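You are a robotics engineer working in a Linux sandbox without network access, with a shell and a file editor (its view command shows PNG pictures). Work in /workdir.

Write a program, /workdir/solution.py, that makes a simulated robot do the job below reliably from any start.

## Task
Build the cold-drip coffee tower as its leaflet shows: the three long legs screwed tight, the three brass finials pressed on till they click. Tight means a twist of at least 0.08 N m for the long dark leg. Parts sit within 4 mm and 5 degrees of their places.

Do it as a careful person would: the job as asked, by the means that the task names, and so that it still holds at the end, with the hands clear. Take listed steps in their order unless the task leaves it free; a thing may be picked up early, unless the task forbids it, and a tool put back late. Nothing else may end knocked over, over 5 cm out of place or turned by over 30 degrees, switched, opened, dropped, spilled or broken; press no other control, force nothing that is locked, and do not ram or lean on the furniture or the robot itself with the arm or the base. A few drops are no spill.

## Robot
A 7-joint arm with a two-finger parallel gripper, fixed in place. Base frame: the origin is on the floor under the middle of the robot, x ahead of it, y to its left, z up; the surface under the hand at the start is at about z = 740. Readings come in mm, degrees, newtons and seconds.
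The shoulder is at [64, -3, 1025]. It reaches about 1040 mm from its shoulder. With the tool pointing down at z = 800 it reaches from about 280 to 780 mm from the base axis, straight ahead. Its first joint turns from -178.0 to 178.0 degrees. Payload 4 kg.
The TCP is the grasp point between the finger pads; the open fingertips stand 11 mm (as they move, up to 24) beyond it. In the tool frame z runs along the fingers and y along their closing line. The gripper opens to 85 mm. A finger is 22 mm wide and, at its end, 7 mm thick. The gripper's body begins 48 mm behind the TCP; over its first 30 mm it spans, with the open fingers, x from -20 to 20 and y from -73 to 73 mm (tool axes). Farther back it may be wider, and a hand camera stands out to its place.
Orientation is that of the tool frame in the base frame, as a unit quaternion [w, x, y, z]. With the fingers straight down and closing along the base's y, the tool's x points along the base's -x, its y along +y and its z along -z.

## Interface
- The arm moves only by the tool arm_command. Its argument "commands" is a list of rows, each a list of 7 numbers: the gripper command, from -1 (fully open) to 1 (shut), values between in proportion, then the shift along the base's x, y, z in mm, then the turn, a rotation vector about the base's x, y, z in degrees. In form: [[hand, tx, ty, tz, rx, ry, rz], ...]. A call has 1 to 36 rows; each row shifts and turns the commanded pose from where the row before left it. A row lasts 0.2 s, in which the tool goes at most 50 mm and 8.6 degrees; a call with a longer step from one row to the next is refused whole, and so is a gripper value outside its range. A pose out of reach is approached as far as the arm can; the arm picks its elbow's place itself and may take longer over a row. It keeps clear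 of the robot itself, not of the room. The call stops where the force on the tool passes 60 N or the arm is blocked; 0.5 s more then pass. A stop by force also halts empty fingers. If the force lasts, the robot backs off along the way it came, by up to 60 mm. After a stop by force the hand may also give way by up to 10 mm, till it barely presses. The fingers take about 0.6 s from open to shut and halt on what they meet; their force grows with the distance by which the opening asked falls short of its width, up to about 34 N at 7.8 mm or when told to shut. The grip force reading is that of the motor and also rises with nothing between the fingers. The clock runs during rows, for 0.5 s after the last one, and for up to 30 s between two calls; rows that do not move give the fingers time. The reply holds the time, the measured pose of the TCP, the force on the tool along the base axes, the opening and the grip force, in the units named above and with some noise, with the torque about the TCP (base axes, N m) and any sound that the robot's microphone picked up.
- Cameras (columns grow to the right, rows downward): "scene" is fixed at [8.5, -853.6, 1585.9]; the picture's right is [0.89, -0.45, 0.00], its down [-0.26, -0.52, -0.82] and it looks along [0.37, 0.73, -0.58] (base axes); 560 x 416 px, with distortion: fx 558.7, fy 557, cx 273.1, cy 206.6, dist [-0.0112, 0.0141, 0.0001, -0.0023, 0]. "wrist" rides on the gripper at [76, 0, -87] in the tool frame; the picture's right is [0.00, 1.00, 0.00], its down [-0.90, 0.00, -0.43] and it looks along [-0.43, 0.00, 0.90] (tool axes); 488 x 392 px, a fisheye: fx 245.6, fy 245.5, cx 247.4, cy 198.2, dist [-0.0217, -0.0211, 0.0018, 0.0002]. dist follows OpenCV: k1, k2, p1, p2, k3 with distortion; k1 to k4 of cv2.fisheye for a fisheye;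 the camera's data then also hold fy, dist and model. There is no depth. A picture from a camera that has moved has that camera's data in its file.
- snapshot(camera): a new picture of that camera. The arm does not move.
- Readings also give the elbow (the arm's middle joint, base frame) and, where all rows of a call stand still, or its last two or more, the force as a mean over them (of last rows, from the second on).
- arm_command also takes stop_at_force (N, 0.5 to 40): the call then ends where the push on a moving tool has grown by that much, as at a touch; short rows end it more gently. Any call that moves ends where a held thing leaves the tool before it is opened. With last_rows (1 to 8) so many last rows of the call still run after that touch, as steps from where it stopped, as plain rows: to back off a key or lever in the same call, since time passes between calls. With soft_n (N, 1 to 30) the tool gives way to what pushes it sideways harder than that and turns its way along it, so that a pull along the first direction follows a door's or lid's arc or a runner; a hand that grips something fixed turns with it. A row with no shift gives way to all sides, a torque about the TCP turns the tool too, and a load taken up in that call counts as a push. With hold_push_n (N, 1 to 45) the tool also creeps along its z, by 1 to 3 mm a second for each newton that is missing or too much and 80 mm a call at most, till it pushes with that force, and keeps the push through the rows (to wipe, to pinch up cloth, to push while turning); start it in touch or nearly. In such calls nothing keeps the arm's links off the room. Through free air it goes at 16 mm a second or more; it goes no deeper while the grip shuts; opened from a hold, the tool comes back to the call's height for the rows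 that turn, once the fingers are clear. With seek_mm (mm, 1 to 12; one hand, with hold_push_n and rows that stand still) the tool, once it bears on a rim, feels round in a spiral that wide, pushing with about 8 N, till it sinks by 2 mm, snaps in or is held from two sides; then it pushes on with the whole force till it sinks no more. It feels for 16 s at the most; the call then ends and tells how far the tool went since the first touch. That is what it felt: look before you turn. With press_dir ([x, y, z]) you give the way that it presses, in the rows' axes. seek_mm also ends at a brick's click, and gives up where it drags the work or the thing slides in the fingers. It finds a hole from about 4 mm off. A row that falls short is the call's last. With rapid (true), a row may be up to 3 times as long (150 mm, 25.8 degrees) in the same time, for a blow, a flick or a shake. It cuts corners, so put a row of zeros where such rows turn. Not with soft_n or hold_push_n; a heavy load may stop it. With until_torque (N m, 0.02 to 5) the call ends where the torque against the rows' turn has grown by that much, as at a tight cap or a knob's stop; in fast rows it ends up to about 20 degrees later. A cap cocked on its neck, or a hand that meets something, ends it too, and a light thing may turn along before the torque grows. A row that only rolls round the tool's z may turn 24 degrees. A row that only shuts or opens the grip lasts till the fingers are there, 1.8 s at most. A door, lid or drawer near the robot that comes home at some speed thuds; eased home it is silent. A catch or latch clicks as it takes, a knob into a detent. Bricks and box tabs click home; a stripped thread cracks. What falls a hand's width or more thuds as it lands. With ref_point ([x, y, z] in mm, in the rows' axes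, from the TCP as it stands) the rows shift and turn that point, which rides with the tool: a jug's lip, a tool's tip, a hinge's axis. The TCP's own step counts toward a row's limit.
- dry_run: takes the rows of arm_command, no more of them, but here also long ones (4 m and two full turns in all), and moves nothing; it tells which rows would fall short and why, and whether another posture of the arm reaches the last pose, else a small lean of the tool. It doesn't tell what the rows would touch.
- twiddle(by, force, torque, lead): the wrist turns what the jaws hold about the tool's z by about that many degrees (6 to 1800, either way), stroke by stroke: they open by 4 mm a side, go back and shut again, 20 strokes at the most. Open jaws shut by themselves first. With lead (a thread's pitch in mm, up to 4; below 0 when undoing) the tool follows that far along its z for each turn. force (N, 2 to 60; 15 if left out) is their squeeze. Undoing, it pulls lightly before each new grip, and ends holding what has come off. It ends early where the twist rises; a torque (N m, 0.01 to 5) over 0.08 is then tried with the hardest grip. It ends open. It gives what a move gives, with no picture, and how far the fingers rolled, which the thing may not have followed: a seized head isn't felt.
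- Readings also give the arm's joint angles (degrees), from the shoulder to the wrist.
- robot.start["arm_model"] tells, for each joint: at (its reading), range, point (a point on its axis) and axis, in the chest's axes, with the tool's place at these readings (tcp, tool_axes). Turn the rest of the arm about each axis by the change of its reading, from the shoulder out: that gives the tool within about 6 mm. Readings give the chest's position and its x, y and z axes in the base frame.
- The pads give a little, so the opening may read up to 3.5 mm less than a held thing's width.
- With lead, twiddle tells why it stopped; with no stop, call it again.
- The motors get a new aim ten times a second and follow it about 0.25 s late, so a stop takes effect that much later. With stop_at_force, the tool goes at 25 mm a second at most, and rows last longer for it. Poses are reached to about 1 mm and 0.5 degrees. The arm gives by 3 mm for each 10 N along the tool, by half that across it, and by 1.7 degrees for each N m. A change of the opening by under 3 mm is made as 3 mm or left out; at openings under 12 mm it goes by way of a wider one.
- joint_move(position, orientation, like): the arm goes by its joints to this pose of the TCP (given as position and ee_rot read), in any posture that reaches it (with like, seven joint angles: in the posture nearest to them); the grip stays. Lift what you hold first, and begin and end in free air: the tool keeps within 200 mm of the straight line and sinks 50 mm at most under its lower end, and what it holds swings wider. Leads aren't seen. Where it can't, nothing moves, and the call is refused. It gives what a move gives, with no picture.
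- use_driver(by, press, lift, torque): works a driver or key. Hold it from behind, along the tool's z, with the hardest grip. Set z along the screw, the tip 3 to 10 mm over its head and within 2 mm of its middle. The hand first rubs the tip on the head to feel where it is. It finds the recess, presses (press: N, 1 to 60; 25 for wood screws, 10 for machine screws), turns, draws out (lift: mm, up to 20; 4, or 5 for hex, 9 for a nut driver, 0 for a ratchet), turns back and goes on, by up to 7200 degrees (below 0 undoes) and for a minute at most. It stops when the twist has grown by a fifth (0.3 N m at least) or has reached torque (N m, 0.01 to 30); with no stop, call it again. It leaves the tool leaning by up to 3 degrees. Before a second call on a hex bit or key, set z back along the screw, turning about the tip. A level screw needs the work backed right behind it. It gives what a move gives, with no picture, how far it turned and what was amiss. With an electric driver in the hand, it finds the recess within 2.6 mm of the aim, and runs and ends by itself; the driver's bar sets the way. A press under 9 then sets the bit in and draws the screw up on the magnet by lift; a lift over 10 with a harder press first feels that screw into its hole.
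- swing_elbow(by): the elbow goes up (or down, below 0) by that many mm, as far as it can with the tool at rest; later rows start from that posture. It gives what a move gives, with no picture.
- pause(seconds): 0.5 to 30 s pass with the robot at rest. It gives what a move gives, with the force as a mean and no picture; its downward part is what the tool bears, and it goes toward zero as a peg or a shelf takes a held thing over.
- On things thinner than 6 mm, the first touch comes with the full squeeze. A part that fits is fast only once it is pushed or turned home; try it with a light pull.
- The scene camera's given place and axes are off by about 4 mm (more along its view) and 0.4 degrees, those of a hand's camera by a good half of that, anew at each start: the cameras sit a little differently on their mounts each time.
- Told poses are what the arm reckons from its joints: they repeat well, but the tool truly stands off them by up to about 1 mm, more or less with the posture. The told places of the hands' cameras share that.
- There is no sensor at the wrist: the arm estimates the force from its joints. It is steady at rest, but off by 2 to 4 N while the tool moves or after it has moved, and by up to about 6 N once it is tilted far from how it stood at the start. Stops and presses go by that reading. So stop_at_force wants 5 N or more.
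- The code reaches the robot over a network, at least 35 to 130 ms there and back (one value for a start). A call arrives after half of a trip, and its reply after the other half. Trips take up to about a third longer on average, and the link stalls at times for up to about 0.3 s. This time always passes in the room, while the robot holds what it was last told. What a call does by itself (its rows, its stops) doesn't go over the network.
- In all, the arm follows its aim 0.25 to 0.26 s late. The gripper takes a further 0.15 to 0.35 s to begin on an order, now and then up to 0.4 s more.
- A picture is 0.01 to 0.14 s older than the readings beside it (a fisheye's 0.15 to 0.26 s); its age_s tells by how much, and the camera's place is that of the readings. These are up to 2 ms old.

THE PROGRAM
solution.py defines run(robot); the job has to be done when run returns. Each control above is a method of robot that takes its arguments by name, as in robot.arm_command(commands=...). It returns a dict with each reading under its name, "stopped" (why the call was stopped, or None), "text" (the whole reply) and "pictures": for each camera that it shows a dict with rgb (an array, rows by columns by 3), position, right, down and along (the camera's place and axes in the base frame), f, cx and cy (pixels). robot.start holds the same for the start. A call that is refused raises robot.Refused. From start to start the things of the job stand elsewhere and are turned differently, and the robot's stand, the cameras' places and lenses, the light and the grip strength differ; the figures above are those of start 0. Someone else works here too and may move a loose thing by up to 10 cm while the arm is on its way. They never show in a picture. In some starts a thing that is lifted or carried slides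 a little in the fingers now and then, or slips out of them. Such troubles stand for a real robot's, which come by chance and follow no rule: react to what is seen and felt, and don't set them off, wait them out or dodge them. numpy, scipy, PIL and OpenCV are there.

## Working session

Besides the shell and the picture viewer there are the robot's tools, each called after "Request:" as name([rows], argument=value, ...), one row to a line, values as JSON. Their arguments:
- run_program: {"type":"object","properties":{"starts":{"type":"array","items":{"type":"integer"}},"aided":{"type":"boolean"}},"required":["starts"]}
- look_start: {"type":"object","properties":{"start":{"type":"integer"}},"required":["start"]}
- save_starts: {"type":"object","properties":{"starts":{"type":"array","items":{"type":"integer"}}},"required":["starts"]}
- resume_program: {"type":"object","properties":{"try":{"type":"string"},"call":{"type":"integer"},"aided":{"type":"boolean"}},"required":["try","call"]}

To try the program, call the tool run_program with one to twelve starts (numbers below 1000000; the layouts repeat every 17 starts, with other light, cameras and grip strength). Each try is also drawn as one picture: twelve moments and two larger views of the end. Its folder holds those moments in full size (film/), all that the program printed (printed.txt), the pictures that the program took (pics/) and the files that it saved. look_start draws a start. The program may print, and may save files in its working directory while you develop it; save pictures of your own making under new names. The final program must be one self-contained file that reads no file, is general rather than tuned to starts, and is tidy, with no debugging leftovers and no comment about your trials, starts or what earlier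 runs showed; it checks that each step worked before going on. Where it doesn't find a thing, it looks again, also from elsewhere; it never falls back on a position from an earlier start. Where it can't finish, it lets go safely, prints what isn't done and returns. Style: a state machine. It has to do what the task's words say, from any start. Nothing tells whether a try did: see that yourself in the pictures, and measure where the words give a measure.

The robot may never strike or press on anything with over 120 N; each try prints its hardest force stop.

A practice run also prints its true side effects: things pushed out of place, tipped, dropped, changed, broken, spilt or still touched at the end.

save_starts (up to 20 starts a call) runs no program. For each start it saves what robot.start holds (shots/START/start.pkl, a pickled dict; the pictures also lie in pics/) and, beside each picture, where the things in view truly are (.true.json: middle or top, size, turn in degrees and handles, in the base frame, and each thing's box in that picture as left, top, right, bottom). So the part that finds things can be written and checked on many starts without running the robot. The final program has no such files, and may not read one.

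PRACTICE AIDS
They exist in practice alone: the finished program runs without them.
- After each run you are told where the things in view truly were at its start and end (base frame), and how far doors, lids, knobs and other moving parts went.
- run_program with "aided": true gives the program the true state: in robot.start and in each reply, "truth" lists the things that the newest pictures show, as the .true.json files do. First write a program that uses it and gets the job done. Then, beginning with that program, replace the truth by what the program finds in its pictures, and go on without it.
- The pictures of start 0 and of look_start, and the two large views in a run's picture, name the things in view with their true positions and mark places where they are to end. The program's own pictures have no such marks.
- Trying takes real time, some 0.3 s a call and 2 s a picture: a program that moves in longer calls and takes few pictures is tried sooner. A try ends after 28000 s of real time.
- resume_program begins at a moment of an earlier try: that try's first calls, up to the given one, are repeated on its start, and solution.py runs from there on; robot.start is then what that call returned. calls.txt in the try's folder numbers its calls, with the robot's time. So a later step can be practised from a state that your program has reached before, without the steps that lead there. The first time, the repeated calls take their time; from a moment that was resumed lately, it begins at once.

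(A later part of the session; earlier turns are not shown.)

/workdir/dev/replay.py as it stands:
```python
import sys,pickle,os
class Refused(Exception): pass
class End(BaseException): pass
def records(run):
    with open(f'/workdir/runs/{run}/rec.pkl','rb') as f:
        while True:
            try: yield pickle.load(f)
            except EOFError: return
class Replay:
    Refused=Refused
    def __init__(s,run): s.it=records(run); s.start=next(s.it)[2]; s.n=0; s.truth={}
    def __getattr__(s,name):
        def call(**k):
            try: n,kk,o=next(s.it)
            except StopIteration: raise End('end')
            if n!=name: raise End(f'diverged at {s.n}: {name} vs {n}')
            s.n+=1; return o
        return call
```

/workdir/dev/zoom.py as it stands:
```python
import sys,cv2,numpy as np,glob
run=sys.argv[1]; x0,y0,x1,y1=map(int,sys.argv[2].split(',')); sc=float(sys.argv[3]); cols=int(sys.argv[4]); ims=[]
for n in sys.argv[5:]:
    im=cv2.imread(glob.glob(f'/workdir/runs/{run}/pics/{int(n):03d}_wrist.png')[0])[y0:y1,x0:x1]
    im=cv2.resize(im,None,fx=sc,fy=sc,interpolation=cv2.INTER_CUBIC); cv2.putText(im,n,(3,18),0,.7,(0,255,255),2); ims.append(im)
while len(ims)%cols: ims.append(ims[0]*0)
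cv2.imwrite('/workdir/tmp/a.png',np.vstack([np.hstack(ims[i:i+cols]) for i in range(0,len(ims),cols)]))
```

View /workdir/tmp/b.png

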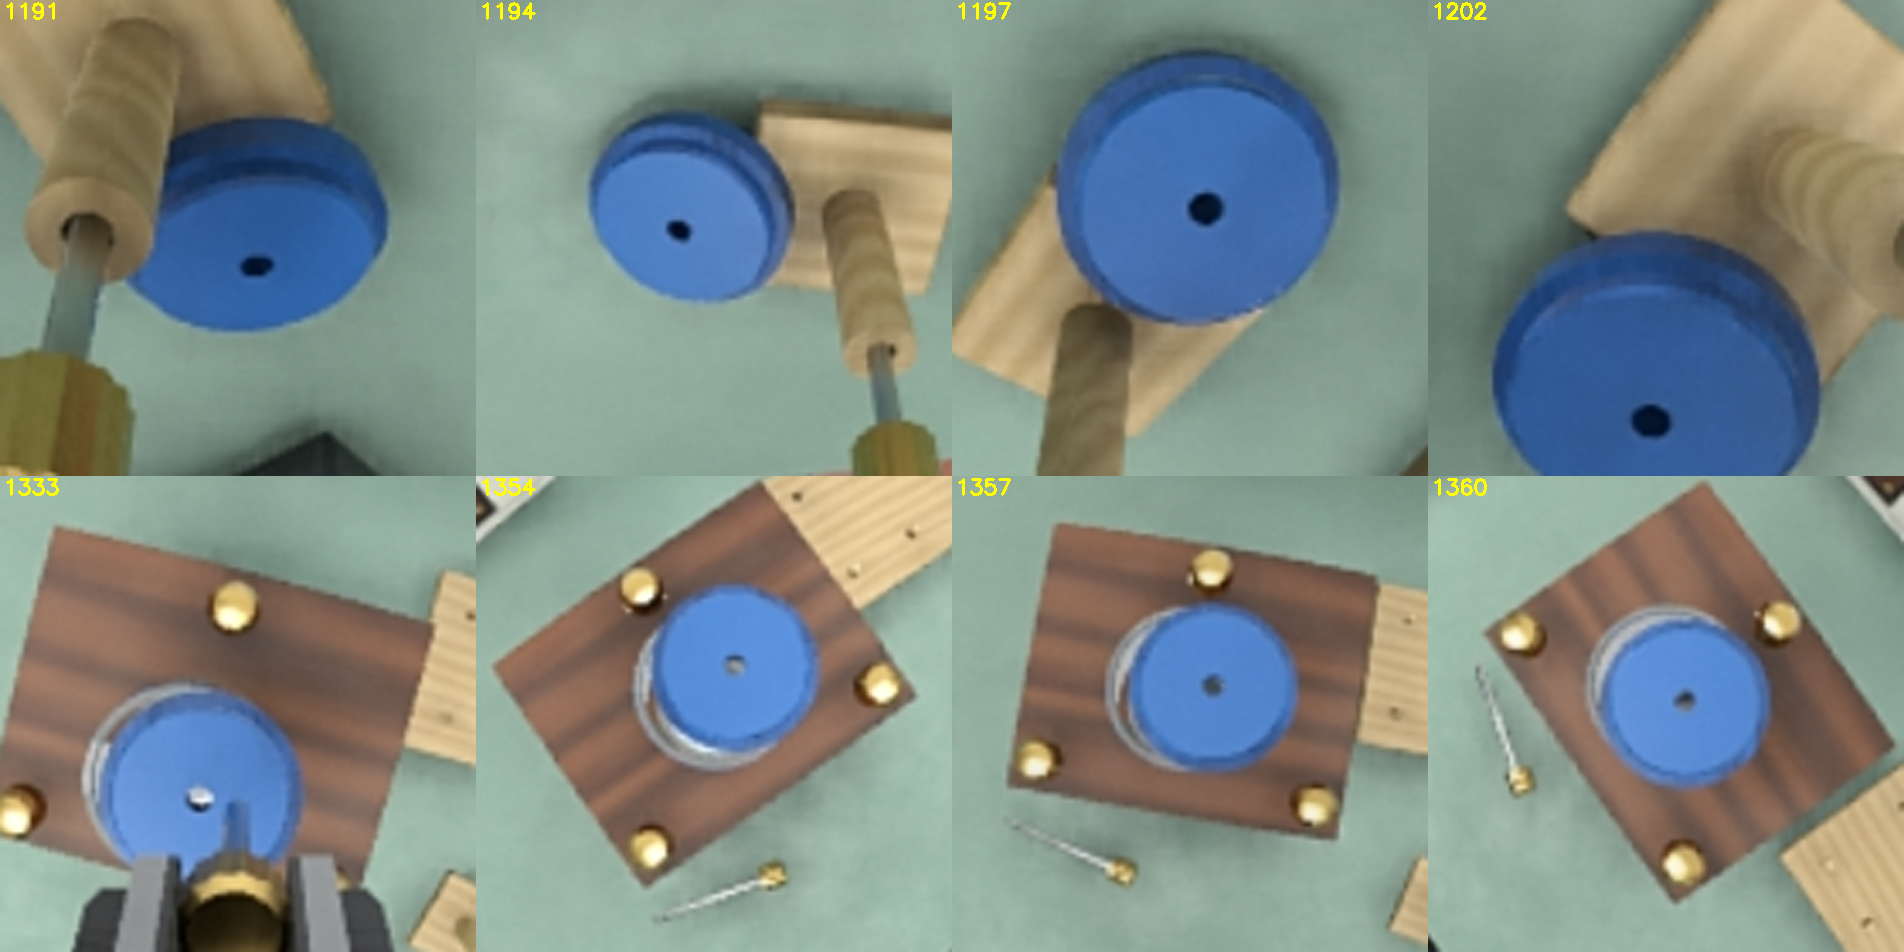

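View /workdir/tmp/a.png

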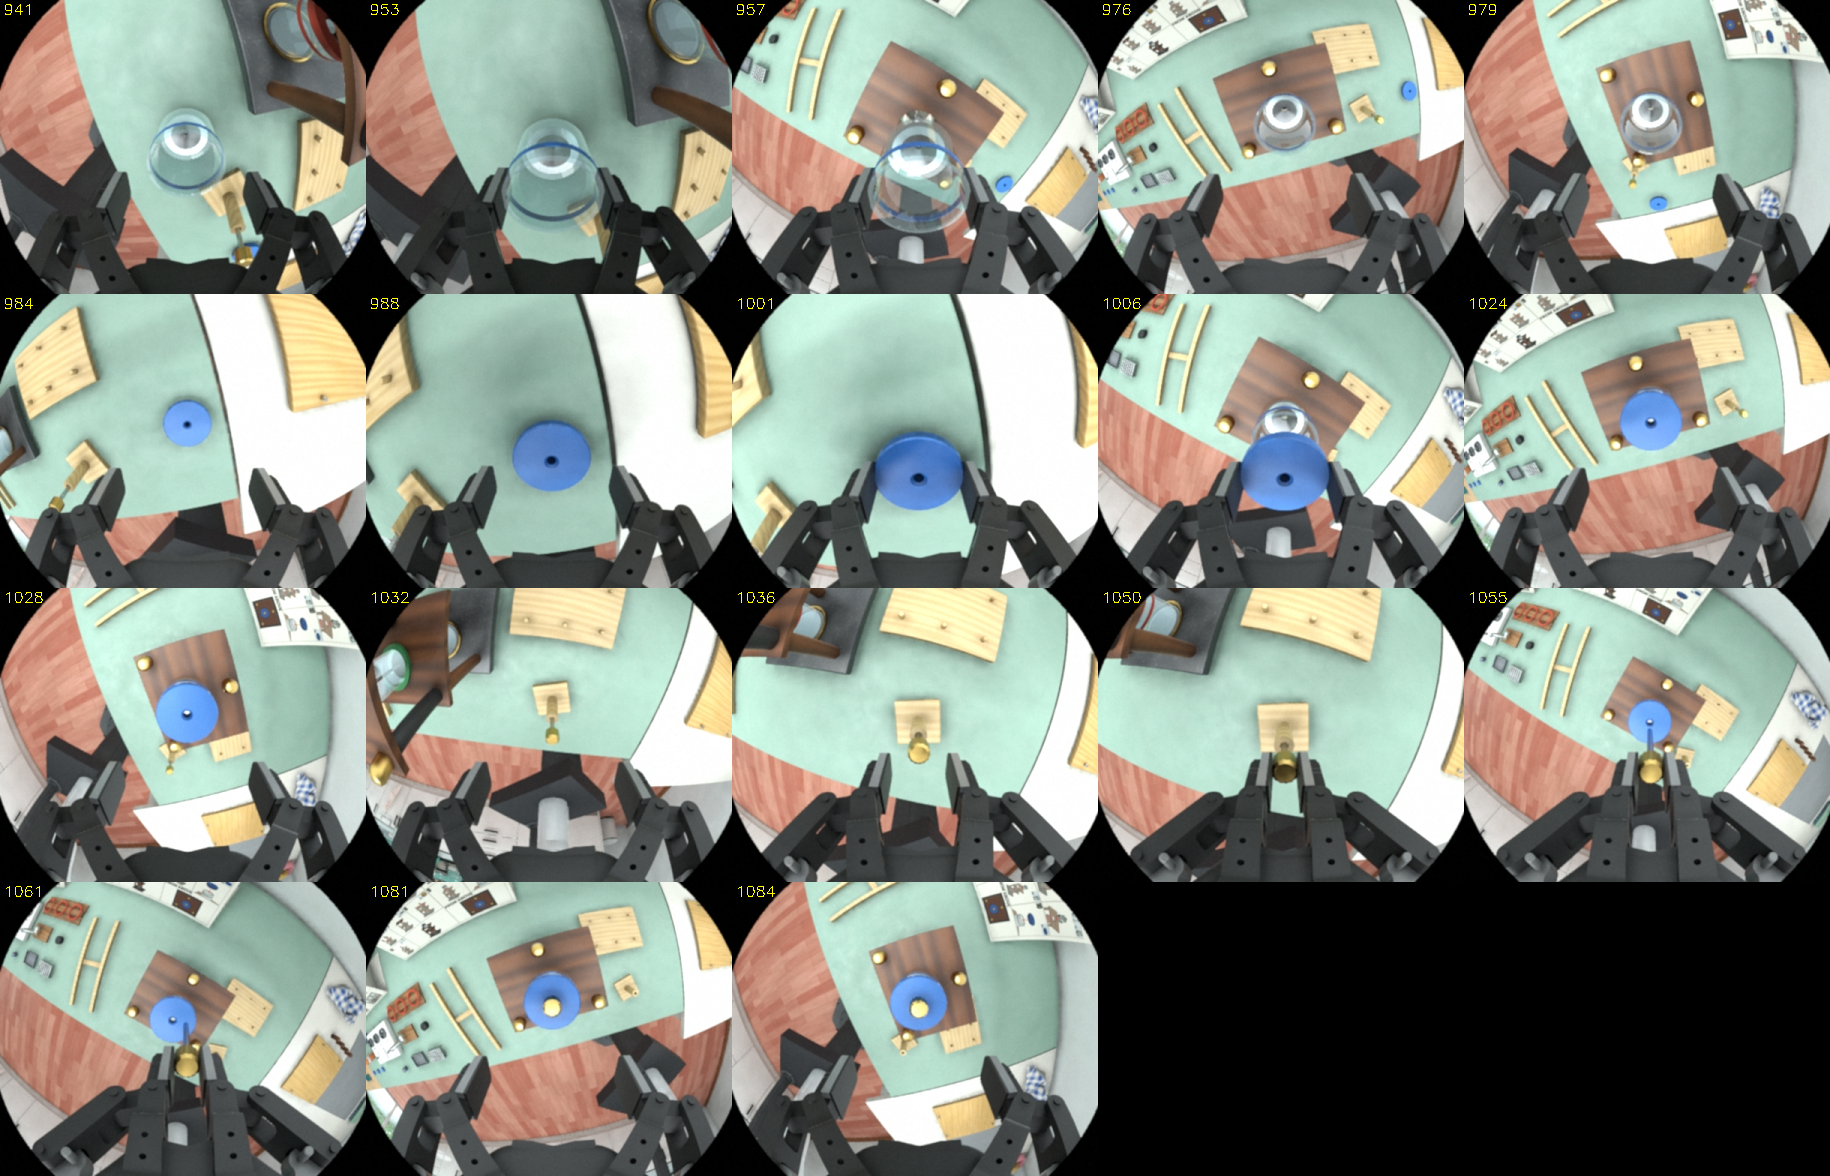

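```bash
cd /workdir/dev; cat lab.py; python zoom.py 034_start28 165,150,325,310 5 3 988 1001 1006; cp ../tmp/a.png ../tmp/b.png; grep -l "identify blue lid\|identify red funnel" ../runs/*/log.txt | xargs grep -H "identify blue lid\|identify red funnel" | cut -c1-230
```

```text
"""offline helpers: pictures of a run with their context"""
import re,sys,time,glob,os
import numpy as np, cv2
from sol import *
from replay import records
from common import save
np.set_printoptions(precision=2,suppress=True,linewidth=200)
NAMES={'walnut plate':PLATE,'long dark leg':LEG,'short black post':POST,'brass finial':FINIAL,'red banded beaker':BEAKER,'blue banded tank':TANK,'green flanged cylinder':CYLINDER,'stalked filter disc':FILTER,'valve pin':VALVE,'red funnel lid':RED_LID,'blue tank lid':BLUE_LID}
def find_run(run):
    return os.path.basename(glob.glob(f'/workdir/runs/{run}*')[0]) if not os.path.exists(f'/workdir/runs/{run}') else run
def load(run,want=None):
    run=find_run(run); log=open(f'/workdir/runs/{run}/log.txt').read()
    m=re.findall(r'\d+/\d+ \[([^\]]*)\] ->',log); mount=np.array(m[-1].split(),float) if m else np.zeros(6)
    states=[(int(a),int(b),c,d.strip()) for a,b,c,d in re.findall(r'^#(\d+) t=\d+ \[(\d+)\] (\w+) ([a-z ]*)',log,re.M)]
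    out={}; tc=np.array([140,170,155.]); last=None
    for n,(name,k,o) in enumerate(records(run)):
        if name!='snapshot':
            if 'position' in o: last=o
            continue
        if k.get('camera')!='wrist': continue
        st=([(0,0,"survey","")]+[s for s in states if s[0]<n])[-1]
        if want and not want(n,*st[1:]): continue
        v=View(o['pictures']['wrist'],tc); tc=v.table_colour; v.mount(mount)
        w,x,y,z=last['ee_rot']; v.tool=Pose(last['position'],Rotation.from_quat([x,y,z,w]).as_matrix()); v.opening=last['opening']
        v.hide(v.tool,hand_solids(v.opening)); v.n=n; v.step,v.state,v.part=st[1:]; v.truth=o.get('truth'); v.run=run; v.mnt=mount
        out[n]=v
    return out
def true_things(v,kind=None):
    T=v.truth['things'] if isinstance(v.truth,dict) else v.truth
    return [Thing(NAMES[t['name']],standing(*t['centre'][:2],t['foot_top_z'][0],t['yaw'])) for t in T if t['name'] in NAMES and (kind is None or NAMES[t['name']] is kind)]
def overlay(v,things,half=60,sc=4,centre=None,dots=True):
    rgb=(v.picture['rgb']*(0.75+0.25*v.open[...,None])).astype(np.uint8)
    im=cv2.resize(rgb,None,fx=sc,fy=sc,interpolation=cv2.INTER_CUBIC); al=[]
    for t in things:
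        for o in t.outlines:
            P=t.pose(o.edge(t.pose.inverse()(v.camera.p))[0])
            for u in (v.project(P)+.5)*sc-.5:
                if dots: cv2.circle(im,(int(round(u[0])),int(round(u[1]))),1,(255,0,255),-1)
                al.append(u)
    m=(np.min(al,0)+np.max(al,0))/2 if centre is None else np.array(centre)*sc
    im=cv2.getRectSubPix(im,(int(2*half*sc),int(2*half*sc)),(float(int(m[0])),float(int(m[1]))))
    cv2.putText(im,f'{getattr(v,"run","")[9:]}#{getattr(v,"n","")}',(3,14),0,0.5,(255,255,0),1); return im
def sheet(ims,cols,name='/workdir/tmp/a.png'):
    ims=list(ims)
    while len(ims)%cols: ims.append(ims[0]*0)
    save(name,np.vstack([np.hstack(ims[i:i+cols]) for i in range(0,len(ims),cols)]))
def fitdims(groups,params,searches=(6,4,3,2,2),zs=0.01,verbose=True,others=None):
    """groups: [(views, thing)], params: [(object, attr)] or lists of them"""
    params=[p if isinstance(p,list) else [p] for p in params]
    def bump(p,d):
        for o,a in p:
            if callable(o): o(d)
            else: setattr(o,a,getattr(o,a)+d)
    for p in params: bump(p,.0137)
    N=len(params); M=N+4*len(groups)+1; sw=0.0
    for search in searches:
        A=[];b=[];shown=0;tag=[]
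        for g,(views,t) in enumerate(groups):
            for v in views:
                for oi,o in enumerate(t.kind.outlines):
                    eye=t.pose.inverse()(v.camera.p); P,al,out=o.edge(eye)
                    if not len(P): continue
                    W=t.pose(P); u=v.project(W); nr=unit(v.project(t.pose(P+.1*al))-u)[:,::-1]*(1,-1); nr*=np.sign(((v.project(t.pose(P+.1*out))-u)*nr).sum(1))[:,None]
                    vis=sample(v.open,u[None])[0]>.99
                    if others: vis&=~blocked(t.pose(P+out),v.camera.p,others(v,t))
                    off,f=find_edges(v,u,nr,o.colour,search); J=np.zeros((len(P),M)); ok=True
                    for i,p in enumerate(params):
                        bump(p,.002); Q=o.edge(eye)[0]; bump(p,-.002)
                        if len(Q)!=len(P): ok=False; break
                        J[:,i]=((v.project(t.pose(Q))-u)*nr).sum(1)/.002
                    if not ok: continue
                    for i in range(3): J[:,N+4*g+i]=((v.project(W+.01*np.eye(3)[i])-u)*nr).sum(1)/.01
                    J[:,N+4*g+3]=((v.project(t.pose(P@turn(UP*.01).T))-u)*nr).sum(1)/.01*bool(t.kind.turns)
                    J[:,-1]=not isinstance(o,Band); k=vis&f&(np.abs(J).max(1)<50)
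                    A.append(J[k]); b.append((off-J[:,-1]*sw)[k]); shown+=vis.sum(); tag+=[oi]*k.sum()
        A=np.vstack(A);b=np.concatenate(b);x=np.zeros(M); pri=np.r_[np.full(N,3.),np.tile([5,5,zs,3],len(groups)),.3]**-2.
        for sc in np.linspace(search/2,.6,6):
            Wt=A.T/(1+((b-A@x)/sc)**2); H=Wt@A+np.diag(pri); x=np.linalg.solve(H,Wt@b-np.r_[np.zeros(M-1),sw/.09])
        for p,d in zip(params,x): bump(p,d)
        for g,(_,t) in enumerate(groups): t.pose=Pose(t.pose.p+x[N+4*g:N+4*g+3],turn(UP*x[N+4*g+3])@t.pose.R)
        sw+=x[-1]
    r=b-A@x; sd=np.sqrt(np.diag(np.linalg.inv(H))); tag=np.array(tag)
    if verbose:
        print(groups[0][1].kind.name,f'met {(np.abs(r)<1).sum()}/{shown} swell {sw:.2f}',' '.join(f'{type(p[0][0]).__name__}.{p[0][1]}={p[0][0](0) if callable(p[0][0]) else getattr(*p[0]):.2f}±{s:.2f}' for p,s in zip(params,sd)),'per outline',[f'{(np.abs(r[tag==i])<1).sum()}/{(tag==i).sum()}' for i in np.unique(tag)])
def sets(pattern='*'):
    import pickle
    for f in sorted(glob.glob(f'/workdir/tmp/set_{pattern}.pkl')):
        L=pickle.load(open(f,'rb'))
        for v in L: v.open=v.open.astype(np.float32)
        yield os.path.basename(f)[4:-4],L
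KN={k.name:k for k in list(globals().values()) if isinstance(k,Kind)}
def raw(v): return v.truth['things'] if isinstance(v.truth,dict) else v.truth
def true_middle(v,kind,near):
    L=[t for t in raw(v) if NAMES.get(t['name']) is kind]
    if not L: return None
    t=min(L,key=lambda t:np.linalg.norm(np.array(t['centre'])-near))
    return t if np.linalg.norm(np.array(t['centre'])-near)<90 else None
def as_thing(t):
    kind=NAMES[t['name']]; p=standing(*t['centre'][:2],(t['foot_top_z'][0]+t['foot_top_z'][1]-kind.height)/2,t['yaw'])
    if kind is PLATE: p=p@standing(0,0,0,90)@standing(-11.6,0,0)
    return Thing(kind,p)
../runs/018_start10/log.txt:    identify red funnel lid from [761.   -7.8 747.5] score 0.81 middle [760.4  -9.3 756.2] tilt 22 heading 64 2.4s true-est [ 0.6 -0.7 -0.2] z [734.0, 777.0] tilt 21
../runs/018_start2/log.txt:    identify blue lid from [668.5 -12.9 747.5] score 0.88 middle [668.7 -12.8 747.5] tilt 0 heading 0 0.6s true-est [ 1.3 -0.2 -0.5] z [740.0, 755.0] tilt 0
../runs/018_start6/log.txt:    identify blue lid from [ 463.5 -138.5  762.5] score 0.76 middle [ 458.9 -145.3  760.6] tilt 0 heading 0 1.0s true-est [1.1 0.3 1.4] z [755.0, 770.0] tilt 0
../runs/018_start6/log.txt:    identify blue lid from [ 433.5 -135.5  747.5] score 0.76 middle [ 458.9 -145.3  760.6] tilt 0 heading 0 1.1s true-est [1.1 0.3 1.4] z [755.0, 770.0] tilt 0
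../runs/018_start6/log.txt:    identify blue lid from [ 484.5 -162.5  762.5] score 0.76 middle [ 458.9 -145.3  760.6] tilt 0 heading 0 0.9s true-est [1.1 0.3 1.4] z [755.0, 770.0] tilt 0
../runs/018_start6/log.txt:    identify blue lid from [ 458.9 -145.3  760.6] score 0.16 middle [ 465.  -128.6  747.5] tilt 180 heading 0 1.1s true-est [ -5.  -16.4  14.5] z [755.0, 770.0] tilt 0
../runs/018_start6/log.txt:    identify blue lid from [ 457.6 -148.7  747.5] score 0.65 middle [ 459.1 -145.7  761.4] tilt 0 heading 0 1.5s true-est [0.9 0.7 0.6] z [755.0, 770.0] tilt 0
../runs/019_start6/log.txt:    identify red funnel lid from [ 464.9 -228.1  747.5] score 0.90 middle [ 468.3 -233.8  747.5] tilt 0 heading 0 0.4s true-est [ 1.7 -0.2 -0.5] z [740.0, 755.0] tilt 0
../runs/019_start6/log.txt:    identify red funnel lid from [ 470.9 -258.1  747.5] score 0.90 middle [ 468.4 -233.8  747.5] tilt 0 heading 0 0.4s true-est [ 1.6 -0.2 -0.5] z [740.0, 755.0] tilt 0
../runs/019_start6/log.txt:    identify red funnel lid from [ 494.9 -234.1  747.5] score 0.90 middle [ 468.4 -233.8  747.5] tilt 0 heading 0 0.4s true-est [ 1.6 -0.2 -0.5] z [740.0, 755.0] tilt 0
../runs/019_start6/log.txt:    identify red funnel lid from [ 468.3 -233.8  747.5] score 0.82 middle [ 468.3 -233.8  747.5] tilt 0 heading 0 0.4s true-est [ 1.7 -0.2 -0.5] z [740.0, 755.0] tilt 0
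../runs/019_start6/log.txt:    identify blue lid from [ 363.7 -252.1  747.5] score 0.90 middle [ 359.6 -255.6  747.5] tilt 0 heading 0 0.2s true-est [ 1.4 -0.4 -0.5] z [740.0, 755.0] tilt 0
../runs/019_start6/log.txt:    identify blue lid from [ 333.7 -255.1  747.5] score 0.90 middle [ 359.6 -255.6  747.5] tilt 0 heading 0 0.2s true-est [ 1.4 -0.4 -0.5] z [740.0, 755.0] tilt 0
../runs/019_start6/log.txt:    identify blue lid from [ 357.7 -282.1  767.5] score 0.90 middle [ 359.6 -255.6  747.5] tilt 0 heading 0 0.2s true-est [ 1.4 -0.4 -0.5] z [740.0, 755.0] tilt 0
../runs/019_start6/log.txt:    identify blue lid from [ 359.6 -255.6  747.5] score 0.71 middle [ 359.6 -255.8  747.5] tilt 0 heading 0 0.2s true-est [ 1.4 -0.2 -0.5] z [740.0, 755.0] tilt 0
../runs/021_start1/log.txt:    identify red funnel lid from [527.5 -86.5 767.5] score 0.68 middle [529.8 -90.4 754.7] tilt 18 heading -175 9.9s true-est [-0.8 -0.6  2.3] z [737.0, 777.0] tilt 25
../runs/021_start1/log.txt:    identify red funnel lid from [ 548.5 -110.5  747.5] score 0.67 middle [529.8 -90.4 754.7] tilt 18 heading -175 9.9s true-est [-0.8 -0.6  2.3] z [737.0, 777.0] tilt 25
../runs/021_start1/log.txt:    identify red funnel lid from [557.5 -80.5 747.5] score 0.65 middle [529.8 -90.4 754.7] tilt 18 heading -175 9.7s true-est [-0.8 -0.6  2.3] z [737.0, 777.0] tilt 25
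../runs/021_start1/log.txt:    identify red funnel lid from [529.8 -90.4 754.7] score 0.67 middle [529.3 -90.6 757. ] tilt 24 heading -175 11.0s true-est [-0.3 -0.4  0. ] z [737.0, 777.0] tilt 25
../runs/021_start13/log.txt:    identify blue lid from [522.3 143.6 747.5] score 0.78 middle [524.7 144.6 770.5] tilt 0 heading 0 11.6s true-est [ 0.3  1.4 -0.5] z [763.0, 778.0] tilt 0
../runs/021_start13/log.txt:    identify blue lid from [552.3 146.6 747.5] score 0.78 middle [524.8 144.6 770.5] tilt 0 heading 0 13.0s true-est [ 0.2  1.4 -0.5] z [763.0, 778.0] tilt 0
../runs/021_start13/log.txt:    identify blue lid from [534.3 173.6 747.5] score 0.78 middle [524.8 144.7 770.5] tilt 0 heading 0 11.3s true-est [ 0.2  1.3 -0.5] z [763.0, 778.0] tilt 0
../runs/021_start13/log.txt:    identify blue lid from [524.7 144.6 770.5] score 0.55 middle [523.8 146.2 770.5] tilt 0 heading 0 19.2s true-est [ 1.2 -0.2 -0.5] z [763.0, 778.0] tilt 0
../runs/021_start4/log.txt:    identify blue lid from [453.  175.1 767.5] score 0.75 middle [454.3 176.4 775.6] tilt 0 heading 0 13.8s true-est [-0.3  0.6  0.4] z [769.0, 784.0] tilt 0
../runs/021_start4/log.txt:    identify blue lid from [423.  172.1 747.5] score 0.75 middle [454.3 176.4 775.6] tilt 0 heading 0 10.6s true-est [-0.3  0.6  0.4] z [769.0, 784.0] tilt 0
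../runs/021_start4/log.txt:    identify blue lid from [456.  145.1 747.5] score 0.75 middle [454.3 176.4 775.7] tilt 0 heading 0 10.9s true-est [-0.3  0.6  0.3] z [769.0, 784.0] tilt 0
../runs/021_start4/log.txt:    identify blue lid from [454.3 176.4 775.6] score 0.59 middle [454.4 176.9 775.9] tilt 0 heading 0 12.0s true-est [-0.4  0.1  0.1] z [769.0, 784.0] tilt 0
../runs/021_start9/log.txt:    identify blue lid from [567.1  22.8 747.5] score 0.88 middle [562.5  19.9 747.5] tilt 0 heading 0 0.9s true-est [-0.5  0.1 -0.5] z [740.0, 755.0] tilt 0
../runs/021_start9/log.txt:    identify blue lid from [537.1  19.8 747.5] score 0.88 middle [562.5  19.9 747.5] tilt 0 heading 0 0.9s true-est [-0.5  0.1 -0.5] z [740.0, 755.0] tilt 0
../runs/021_start9/log.txt:    identify blue lid from [561.1  -7.2 747.5] score 0.88 middle [562.5  19.9 747.5] tilt 0 heading 0 1.1s true-est [-0.5  0.1 -0.5] z [740.0, 755.0] tilt 0
../runs/021_start9/log.txt:    identify blue lid from [562.5  19.9 747.5] score 0.68 middle [562.4  20.3 747.5] tilt 0 heading 0 1.1s true-est [-0.4 -0.3 -0.5] z [740.0, 755.0] tilt 0
../runs/024_start0/log.txt:    identify blue lid from [432.4 -84.2 767.5] score 0.22 middle [441.2 -97.3 747.5] tilt 0 heading 0 0.3s true-est [-1.2  3.3 -0.5] z [740.0, 755.0] tilt 0
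../runs/024_start0/log.txt:    identify blue lid from [ 435.4 -114.2  747.5] score 0.17 middle [441.2 -96.8 747.5] tilt 0 heading 0 0.4s true-est [-1.2  2.8 -0.5] z [740.0, 755.0] tilt 0
../runs/024_start0/log.txt:    identify blue lid from [435.5  44.9 893.7] score 0.00 middle [369.2 -11.8 770.5] tilt 0 heading 0 6.5s true-est [ 70.8 -82.2 -23.5] z [740.0, 755.0] tilt 0
../runs/024_start4/log.txt:    identify red funnel lid from [498.1  46.5 767.5] score 0.64 middle [502.8  44.5 761.5] tilt 180 heading 0 7.7s true-est [-0.8  0.5 -0.5] z [754.0, 769.0] tilt 180
../runs/024_start4/log.txt:    identify red funnel lid from [483.1  19.5 747.5] score 0.63 middle [502.9  44.5 761.5] tilt 180 heading 0 7.9s true-est [-0.9  0.5 -0.5] z [754.0, 769.0] tilt 180
../runs/024_start4/log.txt:    identify red funnel lid from [528.1  43.5 767.5] score 0.62 middle [502.9  44.5 761.5] tilt 180 heading 0 7.1s true-est [-0.9  0.5 -0.5] z [754.0, 769.0] tilt 180
../runs/024_start4/log.txt:    identify red funnel lid from [502.8  44.5 761.5] score 0.55 middle [502.5  44.7 761.5] tilt 180 heading 0 6.9s true-est [-0.5  0.3 -0.5] z [754.0, 769.0] tilt 180
../runs/024_start4/log.txt:    identify red funnel lid from [661.6 -27.3 768. ] score 0.71 middle [646.3 -53.7 747.5] tilt 0 heading 0 0.5s true-est [-0.3 -0.3 -0.5] z [740.0, 755.0] tilt 0
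../runs/024_start4/log.txt:    identify red funnel lid from [633.1  -4.5 747.5] score 0.92 middle [640.1  -7.6 747.5] tilt 0 heading 0 0.2s true-est [-0.1  0.6 -0.5] z [740.0, 755.0] tilt 0
../runs/024_start4/log.txt:    identify red funnel lid from [663.1  -7.5 767.5] score 0.92 middle [640.1  -7.6 747.5] tilt 0 heading 0 0.4s true-est [-0.1  0.6 -0.5] z [740.0, 755.0] tilt 0
../runs/024_start4/log.txt:    identify red funnel lid from [642.1 -34.5 747.5] score 0.92 middle [640.1  -7.6 747.5] tilt 0 heading 0 0.4s true-est [-0.1  0.6 -0.5] z [740.0, 755.0] tilt 0
../runs/024_start4/log.txt:    identify red funnel lid from [640.1  -7.6 747.5] score 0.78 middle [640.   -7.4 747.5] tilt 0 heading 0 0.3s true-est [-0.   0.4 -0.5] z [740.0, 755.0] tilt 0
../runs/024_start5/log.txt:    identify red funnel lid from [396.9 137.2 767.5] score 0.85 middle [389.6 134.  747.5] tilt 0 heading 0 6.1s true-est [ 0.4 -0.  -0.5] z [740.0, 755.0] tilt 0
../runs/024_start5/log.txt:    identify red funnel lid from [369.9 122.2 747.5] score 0.85 middle [389.6 134.  747.5] tilt 0 heading 0 0.3s true-est [ 0.4 -0.  -0.5] z [740.0, 755.0] tilt 0
../runs/024_start5/log.txt:    identify red funnel lid from [393.9 170.2 767.5] score 0.75 middle [389.7 134.1 747.5] tilt 0 heading 0 6.0s true-est [ 0.3 -0.1 -0.5] z [740.0, 755.0] tilt 0
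../runs/024_start5/log.txt:    identify red funnel lid from [389.6 134.  747.5] score 0.76 middle [389.7 134.3 747.5] tilt 0 heading 0 6.1s true-est [ 0.3 -0.3 -0.5] z [740.0, 755.0] tilt 0
../runs/025_start4/log.txt:    identify red funnel lid from [501.4  49.1 767.5] score 0.65 middle [504.1  45.7 761.5] tilt 180 heading 0 10.0s true-est [-0.1  0.3 -0.5] z [754.0, 769.0] tilt 180
../runs/025_start4/log.txt:    identify red funnel lid from [483.4  22.1 747.5] score 0.65 middle [504.1  45.7 761.5] tilt 180 heading 0 6.0s true-est [-0.1  0.3 -0.5] z [754.0, 769.0] tilt 180
../runs/025_start4/log.txt:    identify red funnel lid from [531.4  43.1 767.5] score 0.63 middle [504.2  45.7 761.5] tilt 180 heading 0 5.5s true-est [-0.2  0.3 -0.5] z [754.0, 769.0] tilt 180
../runs/025_start4/log.txt:    identify red funnel lid from [504.1  45.7 761.5] score 0.53 middle [504.4  45.8 761.5] tilt 180 heading 0 13.2s true-est [-0.4  0.2 -0.5] z [754.0, 769.0] tilt 180
../runs/025_start4/log.txt:    identify red funnel lid from [661.5 -27.2 768. ] score 0.16 middle [655.6 -59.2 747.5] tilt 180 heading 0 0.2s true-est [-0.6 -3.8 -0.5] z [740.0, 755.0] tilt 0
../runs/025_start4/log.txt:    identify red funnel lid from [663.4 -73.9 767.5] score 0.92 middle [655.2 -63.1 747.5] tilt 0 heading 0 0.2s true-est [-0.2  0.1 -0.5] z [740.0, 755.0] tilt 0
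../runs/025_start4/log.txt:    identify red funnel lid from [660.4 -43.9 767.5] score 0.92 middle [655.2 -63.1 747.5] tilt 0 heading 0 0.2s true-est [-0.2  0.1 -0.5] z [740.0, 755.0] tilt 0
../runs/025_start4/log.txt:    identify red funnel lid from [630.4 -61.9 747.5] score 0.92 middle [655.2 -63.1 747.5] tilt 0 heading 0 0.2s true-est [-0.2  0.1 -0.5] z [740.0, 755.0] tilt 0
../runs/025_start4/log.txt:    identify red funnel lid from [655.2 -63.1 747.5] score 0.76 middle [655.5 -62.9 747.5] tilt 0 heading 0 0.2s true-est [-0.5 -0.1 -0.5] z [740.0, 755.0] tilt 0
../runs/025_start4/log.txt:    identify blue lid from [354.5  88.1 747.5] score 0.76 middle [358.3  80.2 747.5] tilt 180 heading 0 0.3s true-est [-59.3  13.8  19.5] z [760.0, 775.0] tilt 0
../runs/025_start4/log.txt:    identify blue lid from [360.5  58.1 747.5] score 0.76 middle [358.3  80.2 747.5] tilt 180 heading 0 0.5s true-est [-59.3  13.8  19.5] z [760.0, 775.0] tilt 0
../runs/025_start4/log.txt:    identify blue lid from [384.5  85.1 767.5] score 0.75 middle [358.4  80.2 747.5] tilt 180 heading 0 0.4s true-est [-59.4  13.8  19.5] z [760.0, 775.0] tilt 0
../runs/025_start4/log.txt:    identify blue lid from [358.3  80.2 747.5] score 0.38 middle [357.7  81.  747.5] tilt 180 heading 0 0.4s true-est [-58.7  13.   19.5] z [760.0, 775.0] tilt 0
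../runs/025_start4/log.txt:    identify blue lid from [670.3   4.2 769. ] score 0.74 middle [666.5  -6.8 747.5] tilt 0 heading 0 0.2s true-est [-0.5 -0.2 -0.5] z [740.0, 755.0] tilt 0
../runs/025_start8/log.txt:    identify blue lid from [ 542.8 -230.9  767.5] score 0.79 middle [ 541.4 -226.4  770.5] tilt 0 heading 0 7.9s true-est [-0.4  0.4 -0.5] z [763.0, 778.0] tilt 0
../runs/025_start8/log.txt:    identify blue lid from [ 524.9 -252.3  893.7] score 0.73 middle [ 541.4 -226.   769.4] tilt 0 heading 0 7.7s true-est [-0.4  0.   0.6] z [763.0, 778.0] tilt 0
../runs/025_start8/log.txt:    identify blue lid from [ 524.8 -200.9  747.5] score 0.82 middle [ 541.4 -226.4  770.5] tilt 0 heading 0 8.0s true-est [-0.4  0.4 -0.5] z [763.0, 778.0] tilt 0
../runs/025_start8/log.txt:    identify blue lid from [ 541.4 -226.4  770.5] score 0.81 middle [ 541.3 -226.1  770.5] tilt 0 heading 0 8.2s true-est [-0.3  0.1 -0.5] z [763.0, 778.0] tilt 0
../runs/025_start8/log.txt:    identify blue lid from [ 541.3 -226.1  770.5] score 0.83 middle [ 541.3 -226.1  770.5] tilt 0 heading 0 8.5s true-est [-0.3  0.1 -0.5] z [763.0, 778.0] tilt 0
../runs/025_start8/log.txt:    identify blue lid from [ 541.3 -226.1  770.5] score 0.85 middle [ 541.3 -226.1  770.5] tilt 0 heading 0 7.6s true-est [-0.3  0.1 -0.5] z [763.0, 778.0] tilt 0
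../runs/025_start8/log.txt:    identify blue lid from [ 541.3 -226.1  770.5] score 0.84 middle [ 541.2 -226.2  770.5] tilt 0 heading 0 7.6s true-est [-0.2  0.2 -0.5] z [763.0, 778.0] tilt 0
../runs/025_start8/log.txt:    identify blue lid from [ 541.2 -226.2  770.5] score 0.83 middle [ 541.2 -226.1  770.5] tilt 0 heading 0 7.8s true-est [-0.2  0.1 -0.5] z [763.0, 778.0] tilt 0
../runs/025_start8/log.txt:    identify blue lid from [ 541.2 -226.1  770.5] score 0.85 middle [ 541.4 -226.1  770.5] tilt 0 heading 0 8.5s true-est [-0.4  0.1 -0.5] z [763.0, 778.0] tilt 0
../runs/025_start8/log.txt:    identify blue lid from [ 541.4 -226.1  770.5] score 0.82 middle [ 541.3 -226.2  770.5] tilt 0 heading 0 7.3s true-est [-0.3  0.2 -0.5] z [763.0, 778.0] tilt 0
../runs/025_start8/log.txt:    identify blue lid from [ 541.3 -226.2  770.5] score 0.81 middle [ 541.3 -226.   770.5] tilt 0 heading 0 7.1s true-est [-0.3  0.  -0.5] z [763.0, 778.0] tilt 0
../runs/025_start8/log.txt:    identify blue lid from [ 541.3 -226.   770.5] score 0.84 middle [ 541.4 -226.2  770.5] tilt 0 heading 0 7.5s true-est [-0.4  0.2 -0.5] z [763.0, 778.0] tilt 0
../runs/025_start8/log.txt:    identify blue lid from [ 541.4 -226.2  770.5] score 0.81 middle [ 541.3 -226.2  770.5] tilt 0 heading 0 7.5s true-est [-0.3  0.2 -0.5] z [763.0, 778.0] tilt 0
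../runs/025_start8/log.txt:    identify blue lid from [ 541.3 -226.2  770.5] score 0.84 middle [ 541.5 -226.   770.5] tilt 0 heading 0 7.8s true-est [-0.5  0.  -0.5] z [763.0, 778.0] tilt 0
../runs/025_start8/log.txt:    identify blue lid from [ 541.5 -226.   770.5] score 0.81 middle [ 541.3 -226.1  770.5] tilt 0 heading 0 7.2s true-est [-0.3  0.1 -0.5] z [763.0, 778.0] tilt 0
../runs/027_start13/log.txt:    identify blue lid from [486.9  26.2 767.5] score 0.86 middle [478.7  24.3 747.5] tilt 0 heading 0 6.4s true-est [ 1.3 -0.3 -0.5] z [740.0, 755.0] tilt 0
../runs/027_start13/log.txt:    identify blue lid from [456.9  20.2 747.5] score 0.86 middle [478.7  24.3 747.5] tilt 0 heading 0 0.4s true-est [ 1.3 -0.3 -0.5] z [740.0, 755.0] tilt 0
../runs/027_start13/log.txt:    identify blue lid from [484.3  32.2 893.7] score 0.86 middle [478.7  24.3 747.5] tilt 0 heading 0 6.5s true-est [ 1.3 -0.3 -0.5] z [740.0, 755.0] tilt 0
../runs/027_start13/log.txt:    identify blue lid from [478.7  24.3 747.5] score 0.75 middle [478.8  24.2 747.5] tilt 0 heading 0 5.9s true-est [ 1.2 -0.2 -0.5] z [740.0, 755.0] tilt 0
../runs/027_start15/log.txt:    identify red funnel lid from [ 553.6 -151.3  747.5] score 0.94 middle [ 561.5 -154.   747.5] tilt 0 heading 0 0.2s true-est [-0.5  0.  -0.5] z [740.0, 755.0] tilt 0
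../runs/027_start15/log.txt:    identify red funnel lid from [ 583.6 -154.3  767.5] score 0.94 middle [ 561.5 -154.   747.5] tilt 0 heading 0 4.7s true-est [-0.5  0.  -0.5] z [740.0, 755.0] tilt 0
../runs/027_start15/log.txt:    identify red funnel lid from [ 559.6 -181.3  767.5] score 0.94 middle [ 561.5 -154.   747.5] tilt 0 heading 0 0.2s true-est [-0.5  0.  -0.5] z [740.0, 755.0] tilt 0
../runs/027_start15/log.txt:    identify red funnel lid from [ 561.5 -154.   747.5] score 0.84 middle [ 561.3 -154.2  747.5] tilt 0 heading 0 0.2s true-est [-0.3  0.2 -0.5] z [740.0, 755.0] tilt 0
../runs/027_start2/log.txt:    identify blue lid from [697.1 -51.4 747.5] score 0.89 middle [699.7 -56.4 747.5] tilt 0 heading 0 0.1s true-est [ 1.3 -0.6 -0.5] z [740.0, 755.0] tilt 0
../runs/027_start2/log.txt:    identify blue lid from [700.1 -81.4 747.5] score 0.89 middle [699.7 -56.4 747.5] tilt 0 heading 0 0.1s true-est [ 1.3 -0.6 -0.5] z [740.0, 755.0] tilt 0
../runs/027_start2/log.txt:    identify blue lid from [727.1 -54.4 767.5] score 0.89 middle [699.7 -56.4 747.5] tilt 0 heading 0 0.1s true-est [ 1.3 -0.6 -0.5] z [740.0, 755.0] tilt 0
../runs/027_start2/log.txt:    identify blue lid from [699.7 -56.4 747.5] score 0.75 middle [699.7 -56.2 747.5] tilt 0 heading 0 0.1s true-est [ 1.3 -0.8 -0.5] z [740.0, 755.0] tilt 0
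../runs/027_start2/log.txt:    identify blue lid from [694.1 -54.4 747.5] score 0.90 middle [699.  -58.8 747.5] tilt 0 heading 0 0.1s true-est [ 1.  -0.2 -0.5] z [740.0, 755.0] tilt 0
../runs/027_start2/log.txt:    identify blue lid from [721.1 -69.4 747.5] score 0.90 middle [699.  -58.8 747.5] tilt 0 heading 0 0.1s true-est [ 1.  -0.2 -0.5] z [740.0, 755.0] tilt 0
../runs/027_start2/log.txt:    identify blue lid from [691.1 -84.4 747.5] score 0.90 middle [699.  -58.8 747.5] tilt 0 heading 0 0.1s true-est [ 1.  -0.2 -0.5] z [740.0, 755.0] tilt 0
../runs/027_start2/log.txt:    identify blue lid from [699.  -58.8 747.5] score 0.73 middle [699.  -58.5 747.5] tilt 0 heading 0 0.1s true-est [ 1.  -0.5 -0.5] z [740.0, 755.0] tilt 0
../runs/029_start0/log.txt:    identify blue lid from [487.   65.3 767.5] score 0.55 middle [485.5  76.1 770.5] tilt 180 heading 0 8.7s true-est [-0.5 -0.1 -0.5] z [763.0, 778.0] tilt 180
../runs/029_start0/log.txt:    identify blue lid from [457.   74.3 767.5] score 0.60 middle [485.6  76.1 770.5] tilt 180 heading 0 8.4s true-est [-0.6 -0.1 -0.5] z [763.0, 778.0] tilt 180
../runs/029_start0/log.txt:    identify blue lid from [493.   95.3 747.5] score 0.60 middle [485.6  76.1 770.5] tilt 180 heading 0 8.2s true-est [-0.6 -0.1 -0.5] z [763.0, 778.0] tilt 180
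../runs/029_start0/log.txt:    identify blue lid from [485.5  76.1 770.5] score 0.54 middle [485.3  75.8 770.5] tilt 180 heading 0 9.3s true-est [-0.3  0.2 -0.5] z [763.0, 778.0] tilt 180
../runs/029_start0/log.txt:    identify blue lid from [485.3  75.8 770.5] score 0.53 middle [485.1  75.8 770.5] tilt 180 heading 0 7.6s true-est [-0.1  0.2 -0.5] z [763.0, 778.0] tilt 180
../runs/029_start0/log.txt:    identify blue lid from [485.1  75.8 770.5] score 0.50 middle [485.2  75.8 770.5] tilt 180 heading 0 11.3s true-est [-0.2  0.2 -0.5] z [763.0, 778.0] tilt 180
../runs/029_start0/log.txt:    identify blue lid from [485.2  75.8 770.5] score 0.53 middle [485.3  75.9 770.5] tilt 180 heading 0 10.9s true-est [-0.3  0.1 -0.5] z [763.0, 778.0] tilt 180
../runs/029_start0/log.txt:    identify blue lid from [485.3  75.9 770.5] score 0.51 middle [485.1  75.8 770.5] tilt 180 heading 0 8.1s true-est [-0.1  0.2 -0.5] z [763.0, 778.0] tilt 180
../runs/029_start0/log.txt:    identify blue lid from [485.1  75.8 770.5] score 0.50 middle [485.3  75.9 770.5] tilt 180 heading 0 7.3s true-est [-0.3  0.1 -0.5] z [763.0, 778.0] tilt 180
../runs/029_start0/log.txt:    identify blue lid from [485.3  75.9 770.5] score 0.55 middle [485.4  75.7 770.5] tilt 180 heading 0 8.6s true-est [-0.4  0.3 -0.5] z [763.0, 778.0] tilt 180
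../runs/029_start0/log.txt:    identify blue lid from [485.4  75.7 770.5] score 0.51 middle [485.1  75.5 771.2] tilt 171 heading 16 7.3s true-est [-0.1  0.5 -1.2] z [763.0, 778.0] tilt 180
../runs/029_start0/log.txt:    identify blue lid from [485.1  75.5 771.2] score 0.51 middle [485.2  75.7 770.5] tilt 180 heading 0 9.8s true-est [-0.2  0.3 -0.5] z [763.0, 778.0] tilt 180
../runs/029_start0/log.txt:    identify blue lid from [485.2  75.7 770.5] score 0.52 middle [485.3  75.6 770.5] tilt 180 heading 0 7.7s true-est [-0.3  0.4 -0.5] z [763.0, 778.0] tilt 180
../runs/029_start0/log.txt:    identify blue lid from [485.3  75.6 770.5] score 0.51 middle [485.2  75.7 770.5] tilt 180 heading 0 8.1s true-est [-0.2  0.3 -0.5] z [763.0, 778.0] tilt 180
../runs/029_start0/log.txt:    identify blue lid from [485.2  75.7 770.5] score 0.52 middle [485.3  75.8 770.5] tilt 180 heading 0 10.0s true-est [-0.3  0.2 -0.5] z [763.0, 778.0] tilt 180
../runs/029_start14/log.txt:    identify blue lid from [ 389.9 -258.1  767.5] score 0.88 middle [ 387.  -265.5  747.5] tilt 0 heading 0 0.1s true-est [ 0.  -0.5 -0.5] z [740.0, 755.0] tilt 0
../runs/029_start14/log.txt:    identify blue lid from [ 383.9 -288.1  747.5] score 0.88 middle [ 387.  -265.5  747.5] tilt 0 heading 0 0.1s true-est [ 0.  -0.5 -0.5] z [740.0, 755.0] tilt 0
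../runs/029_start14/log.txt:    identify blue lid from [ 359.9 -264.1  747.5] score 0.88 middle [ 387.  -265.5  747.5] tilt 0 heading 0 0.1s true-est [ 0.  -0.5 -0.5] z [740.0, 755.0] tilt 0
../runs/029_start14/log.txt:    identify blue lid from [ 387.  -265.5  747.5] score 0.71 middle [ 386.9 -265.5  747.5] tilt 0 heading 0 0.2s true-est [ 0.1 -0.5 -0.5] z [740.0, 755.0] tilt 0
../runs/029_start5/log.txt:    identify red funnel lid from [373.9 140.5 767.5] score 0.86 middle [366.1 137.4 747.5] tilt 0 heading 0 0.3s true-est [ 0.9 -0.4 -0.5] z [740.0, 755.0] tilt 0
../runs/029_start5/log.txt:    identify red funnel lid from [346.9 125.5 747.5] score 0.86 middle [366.1 137.4 747.5] tilt 0 heading 0 0.3s true-est [ 0.9 -0.4 -0.5] z [740.0, 755.0] tilt 0
../runs/029_start5/log.txt:    identify red funnel lid from [376.9 170.5 747.5] score 0.83 middle [366.1 137.5 747.5] tilt 0 heading 0 9.6s true-est [ 0.9 -0.5 -0.5] z [740.0, 755.0] tilt 0
../runs/029_start5/log.txt:    identify red funnel lid from [366.1 137.4 747.5] score 0.76 middle [366.  137.2 747.5] tilt 0 heading 0 0.3s true-est [ 1.  -0.2 -0.5] z [740.0, 755.0] tilt 0
../runs/029_start5/log.txt:    identify blue lid from [529.9  74.9 767.5] score 0.89 middle [528.5  81.2 747.5] tilt 0 heading 0 0.4s true-est [ 0.5 -1.2 -0.5] z [740.0, 755.0] tilt 0
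../runs/029_start5/log.txt:    identify blue lid from [532.9 104.9 747.5] score 0.89 middle [528.5  81.2 747.5] tilt 0 heading 0 9.2s true-est [ 0.5 -1.2 -0.5] z [740.0, 755.0] tilt 0
../runs/029_start5/log.txt:    identify blue lid from [533.4  78.6 893.7] score 0.89 middle [528.5  81.2 747.5] tilt 0 heading 0 9.2s true-est [ 0.5 -1.2 -0.5] z [740.0, 755.0] tilt 0
../runs/029_start5/log.txt:    identify blue lid from [528.5  81.2 747.5] score 0.79 middle [528.2  81.1 747.5] tilt 0 heading 0 6.6s true-est [ 0.8 -1.1 -0.5] z [740.0, 755.0] tilt 0
```

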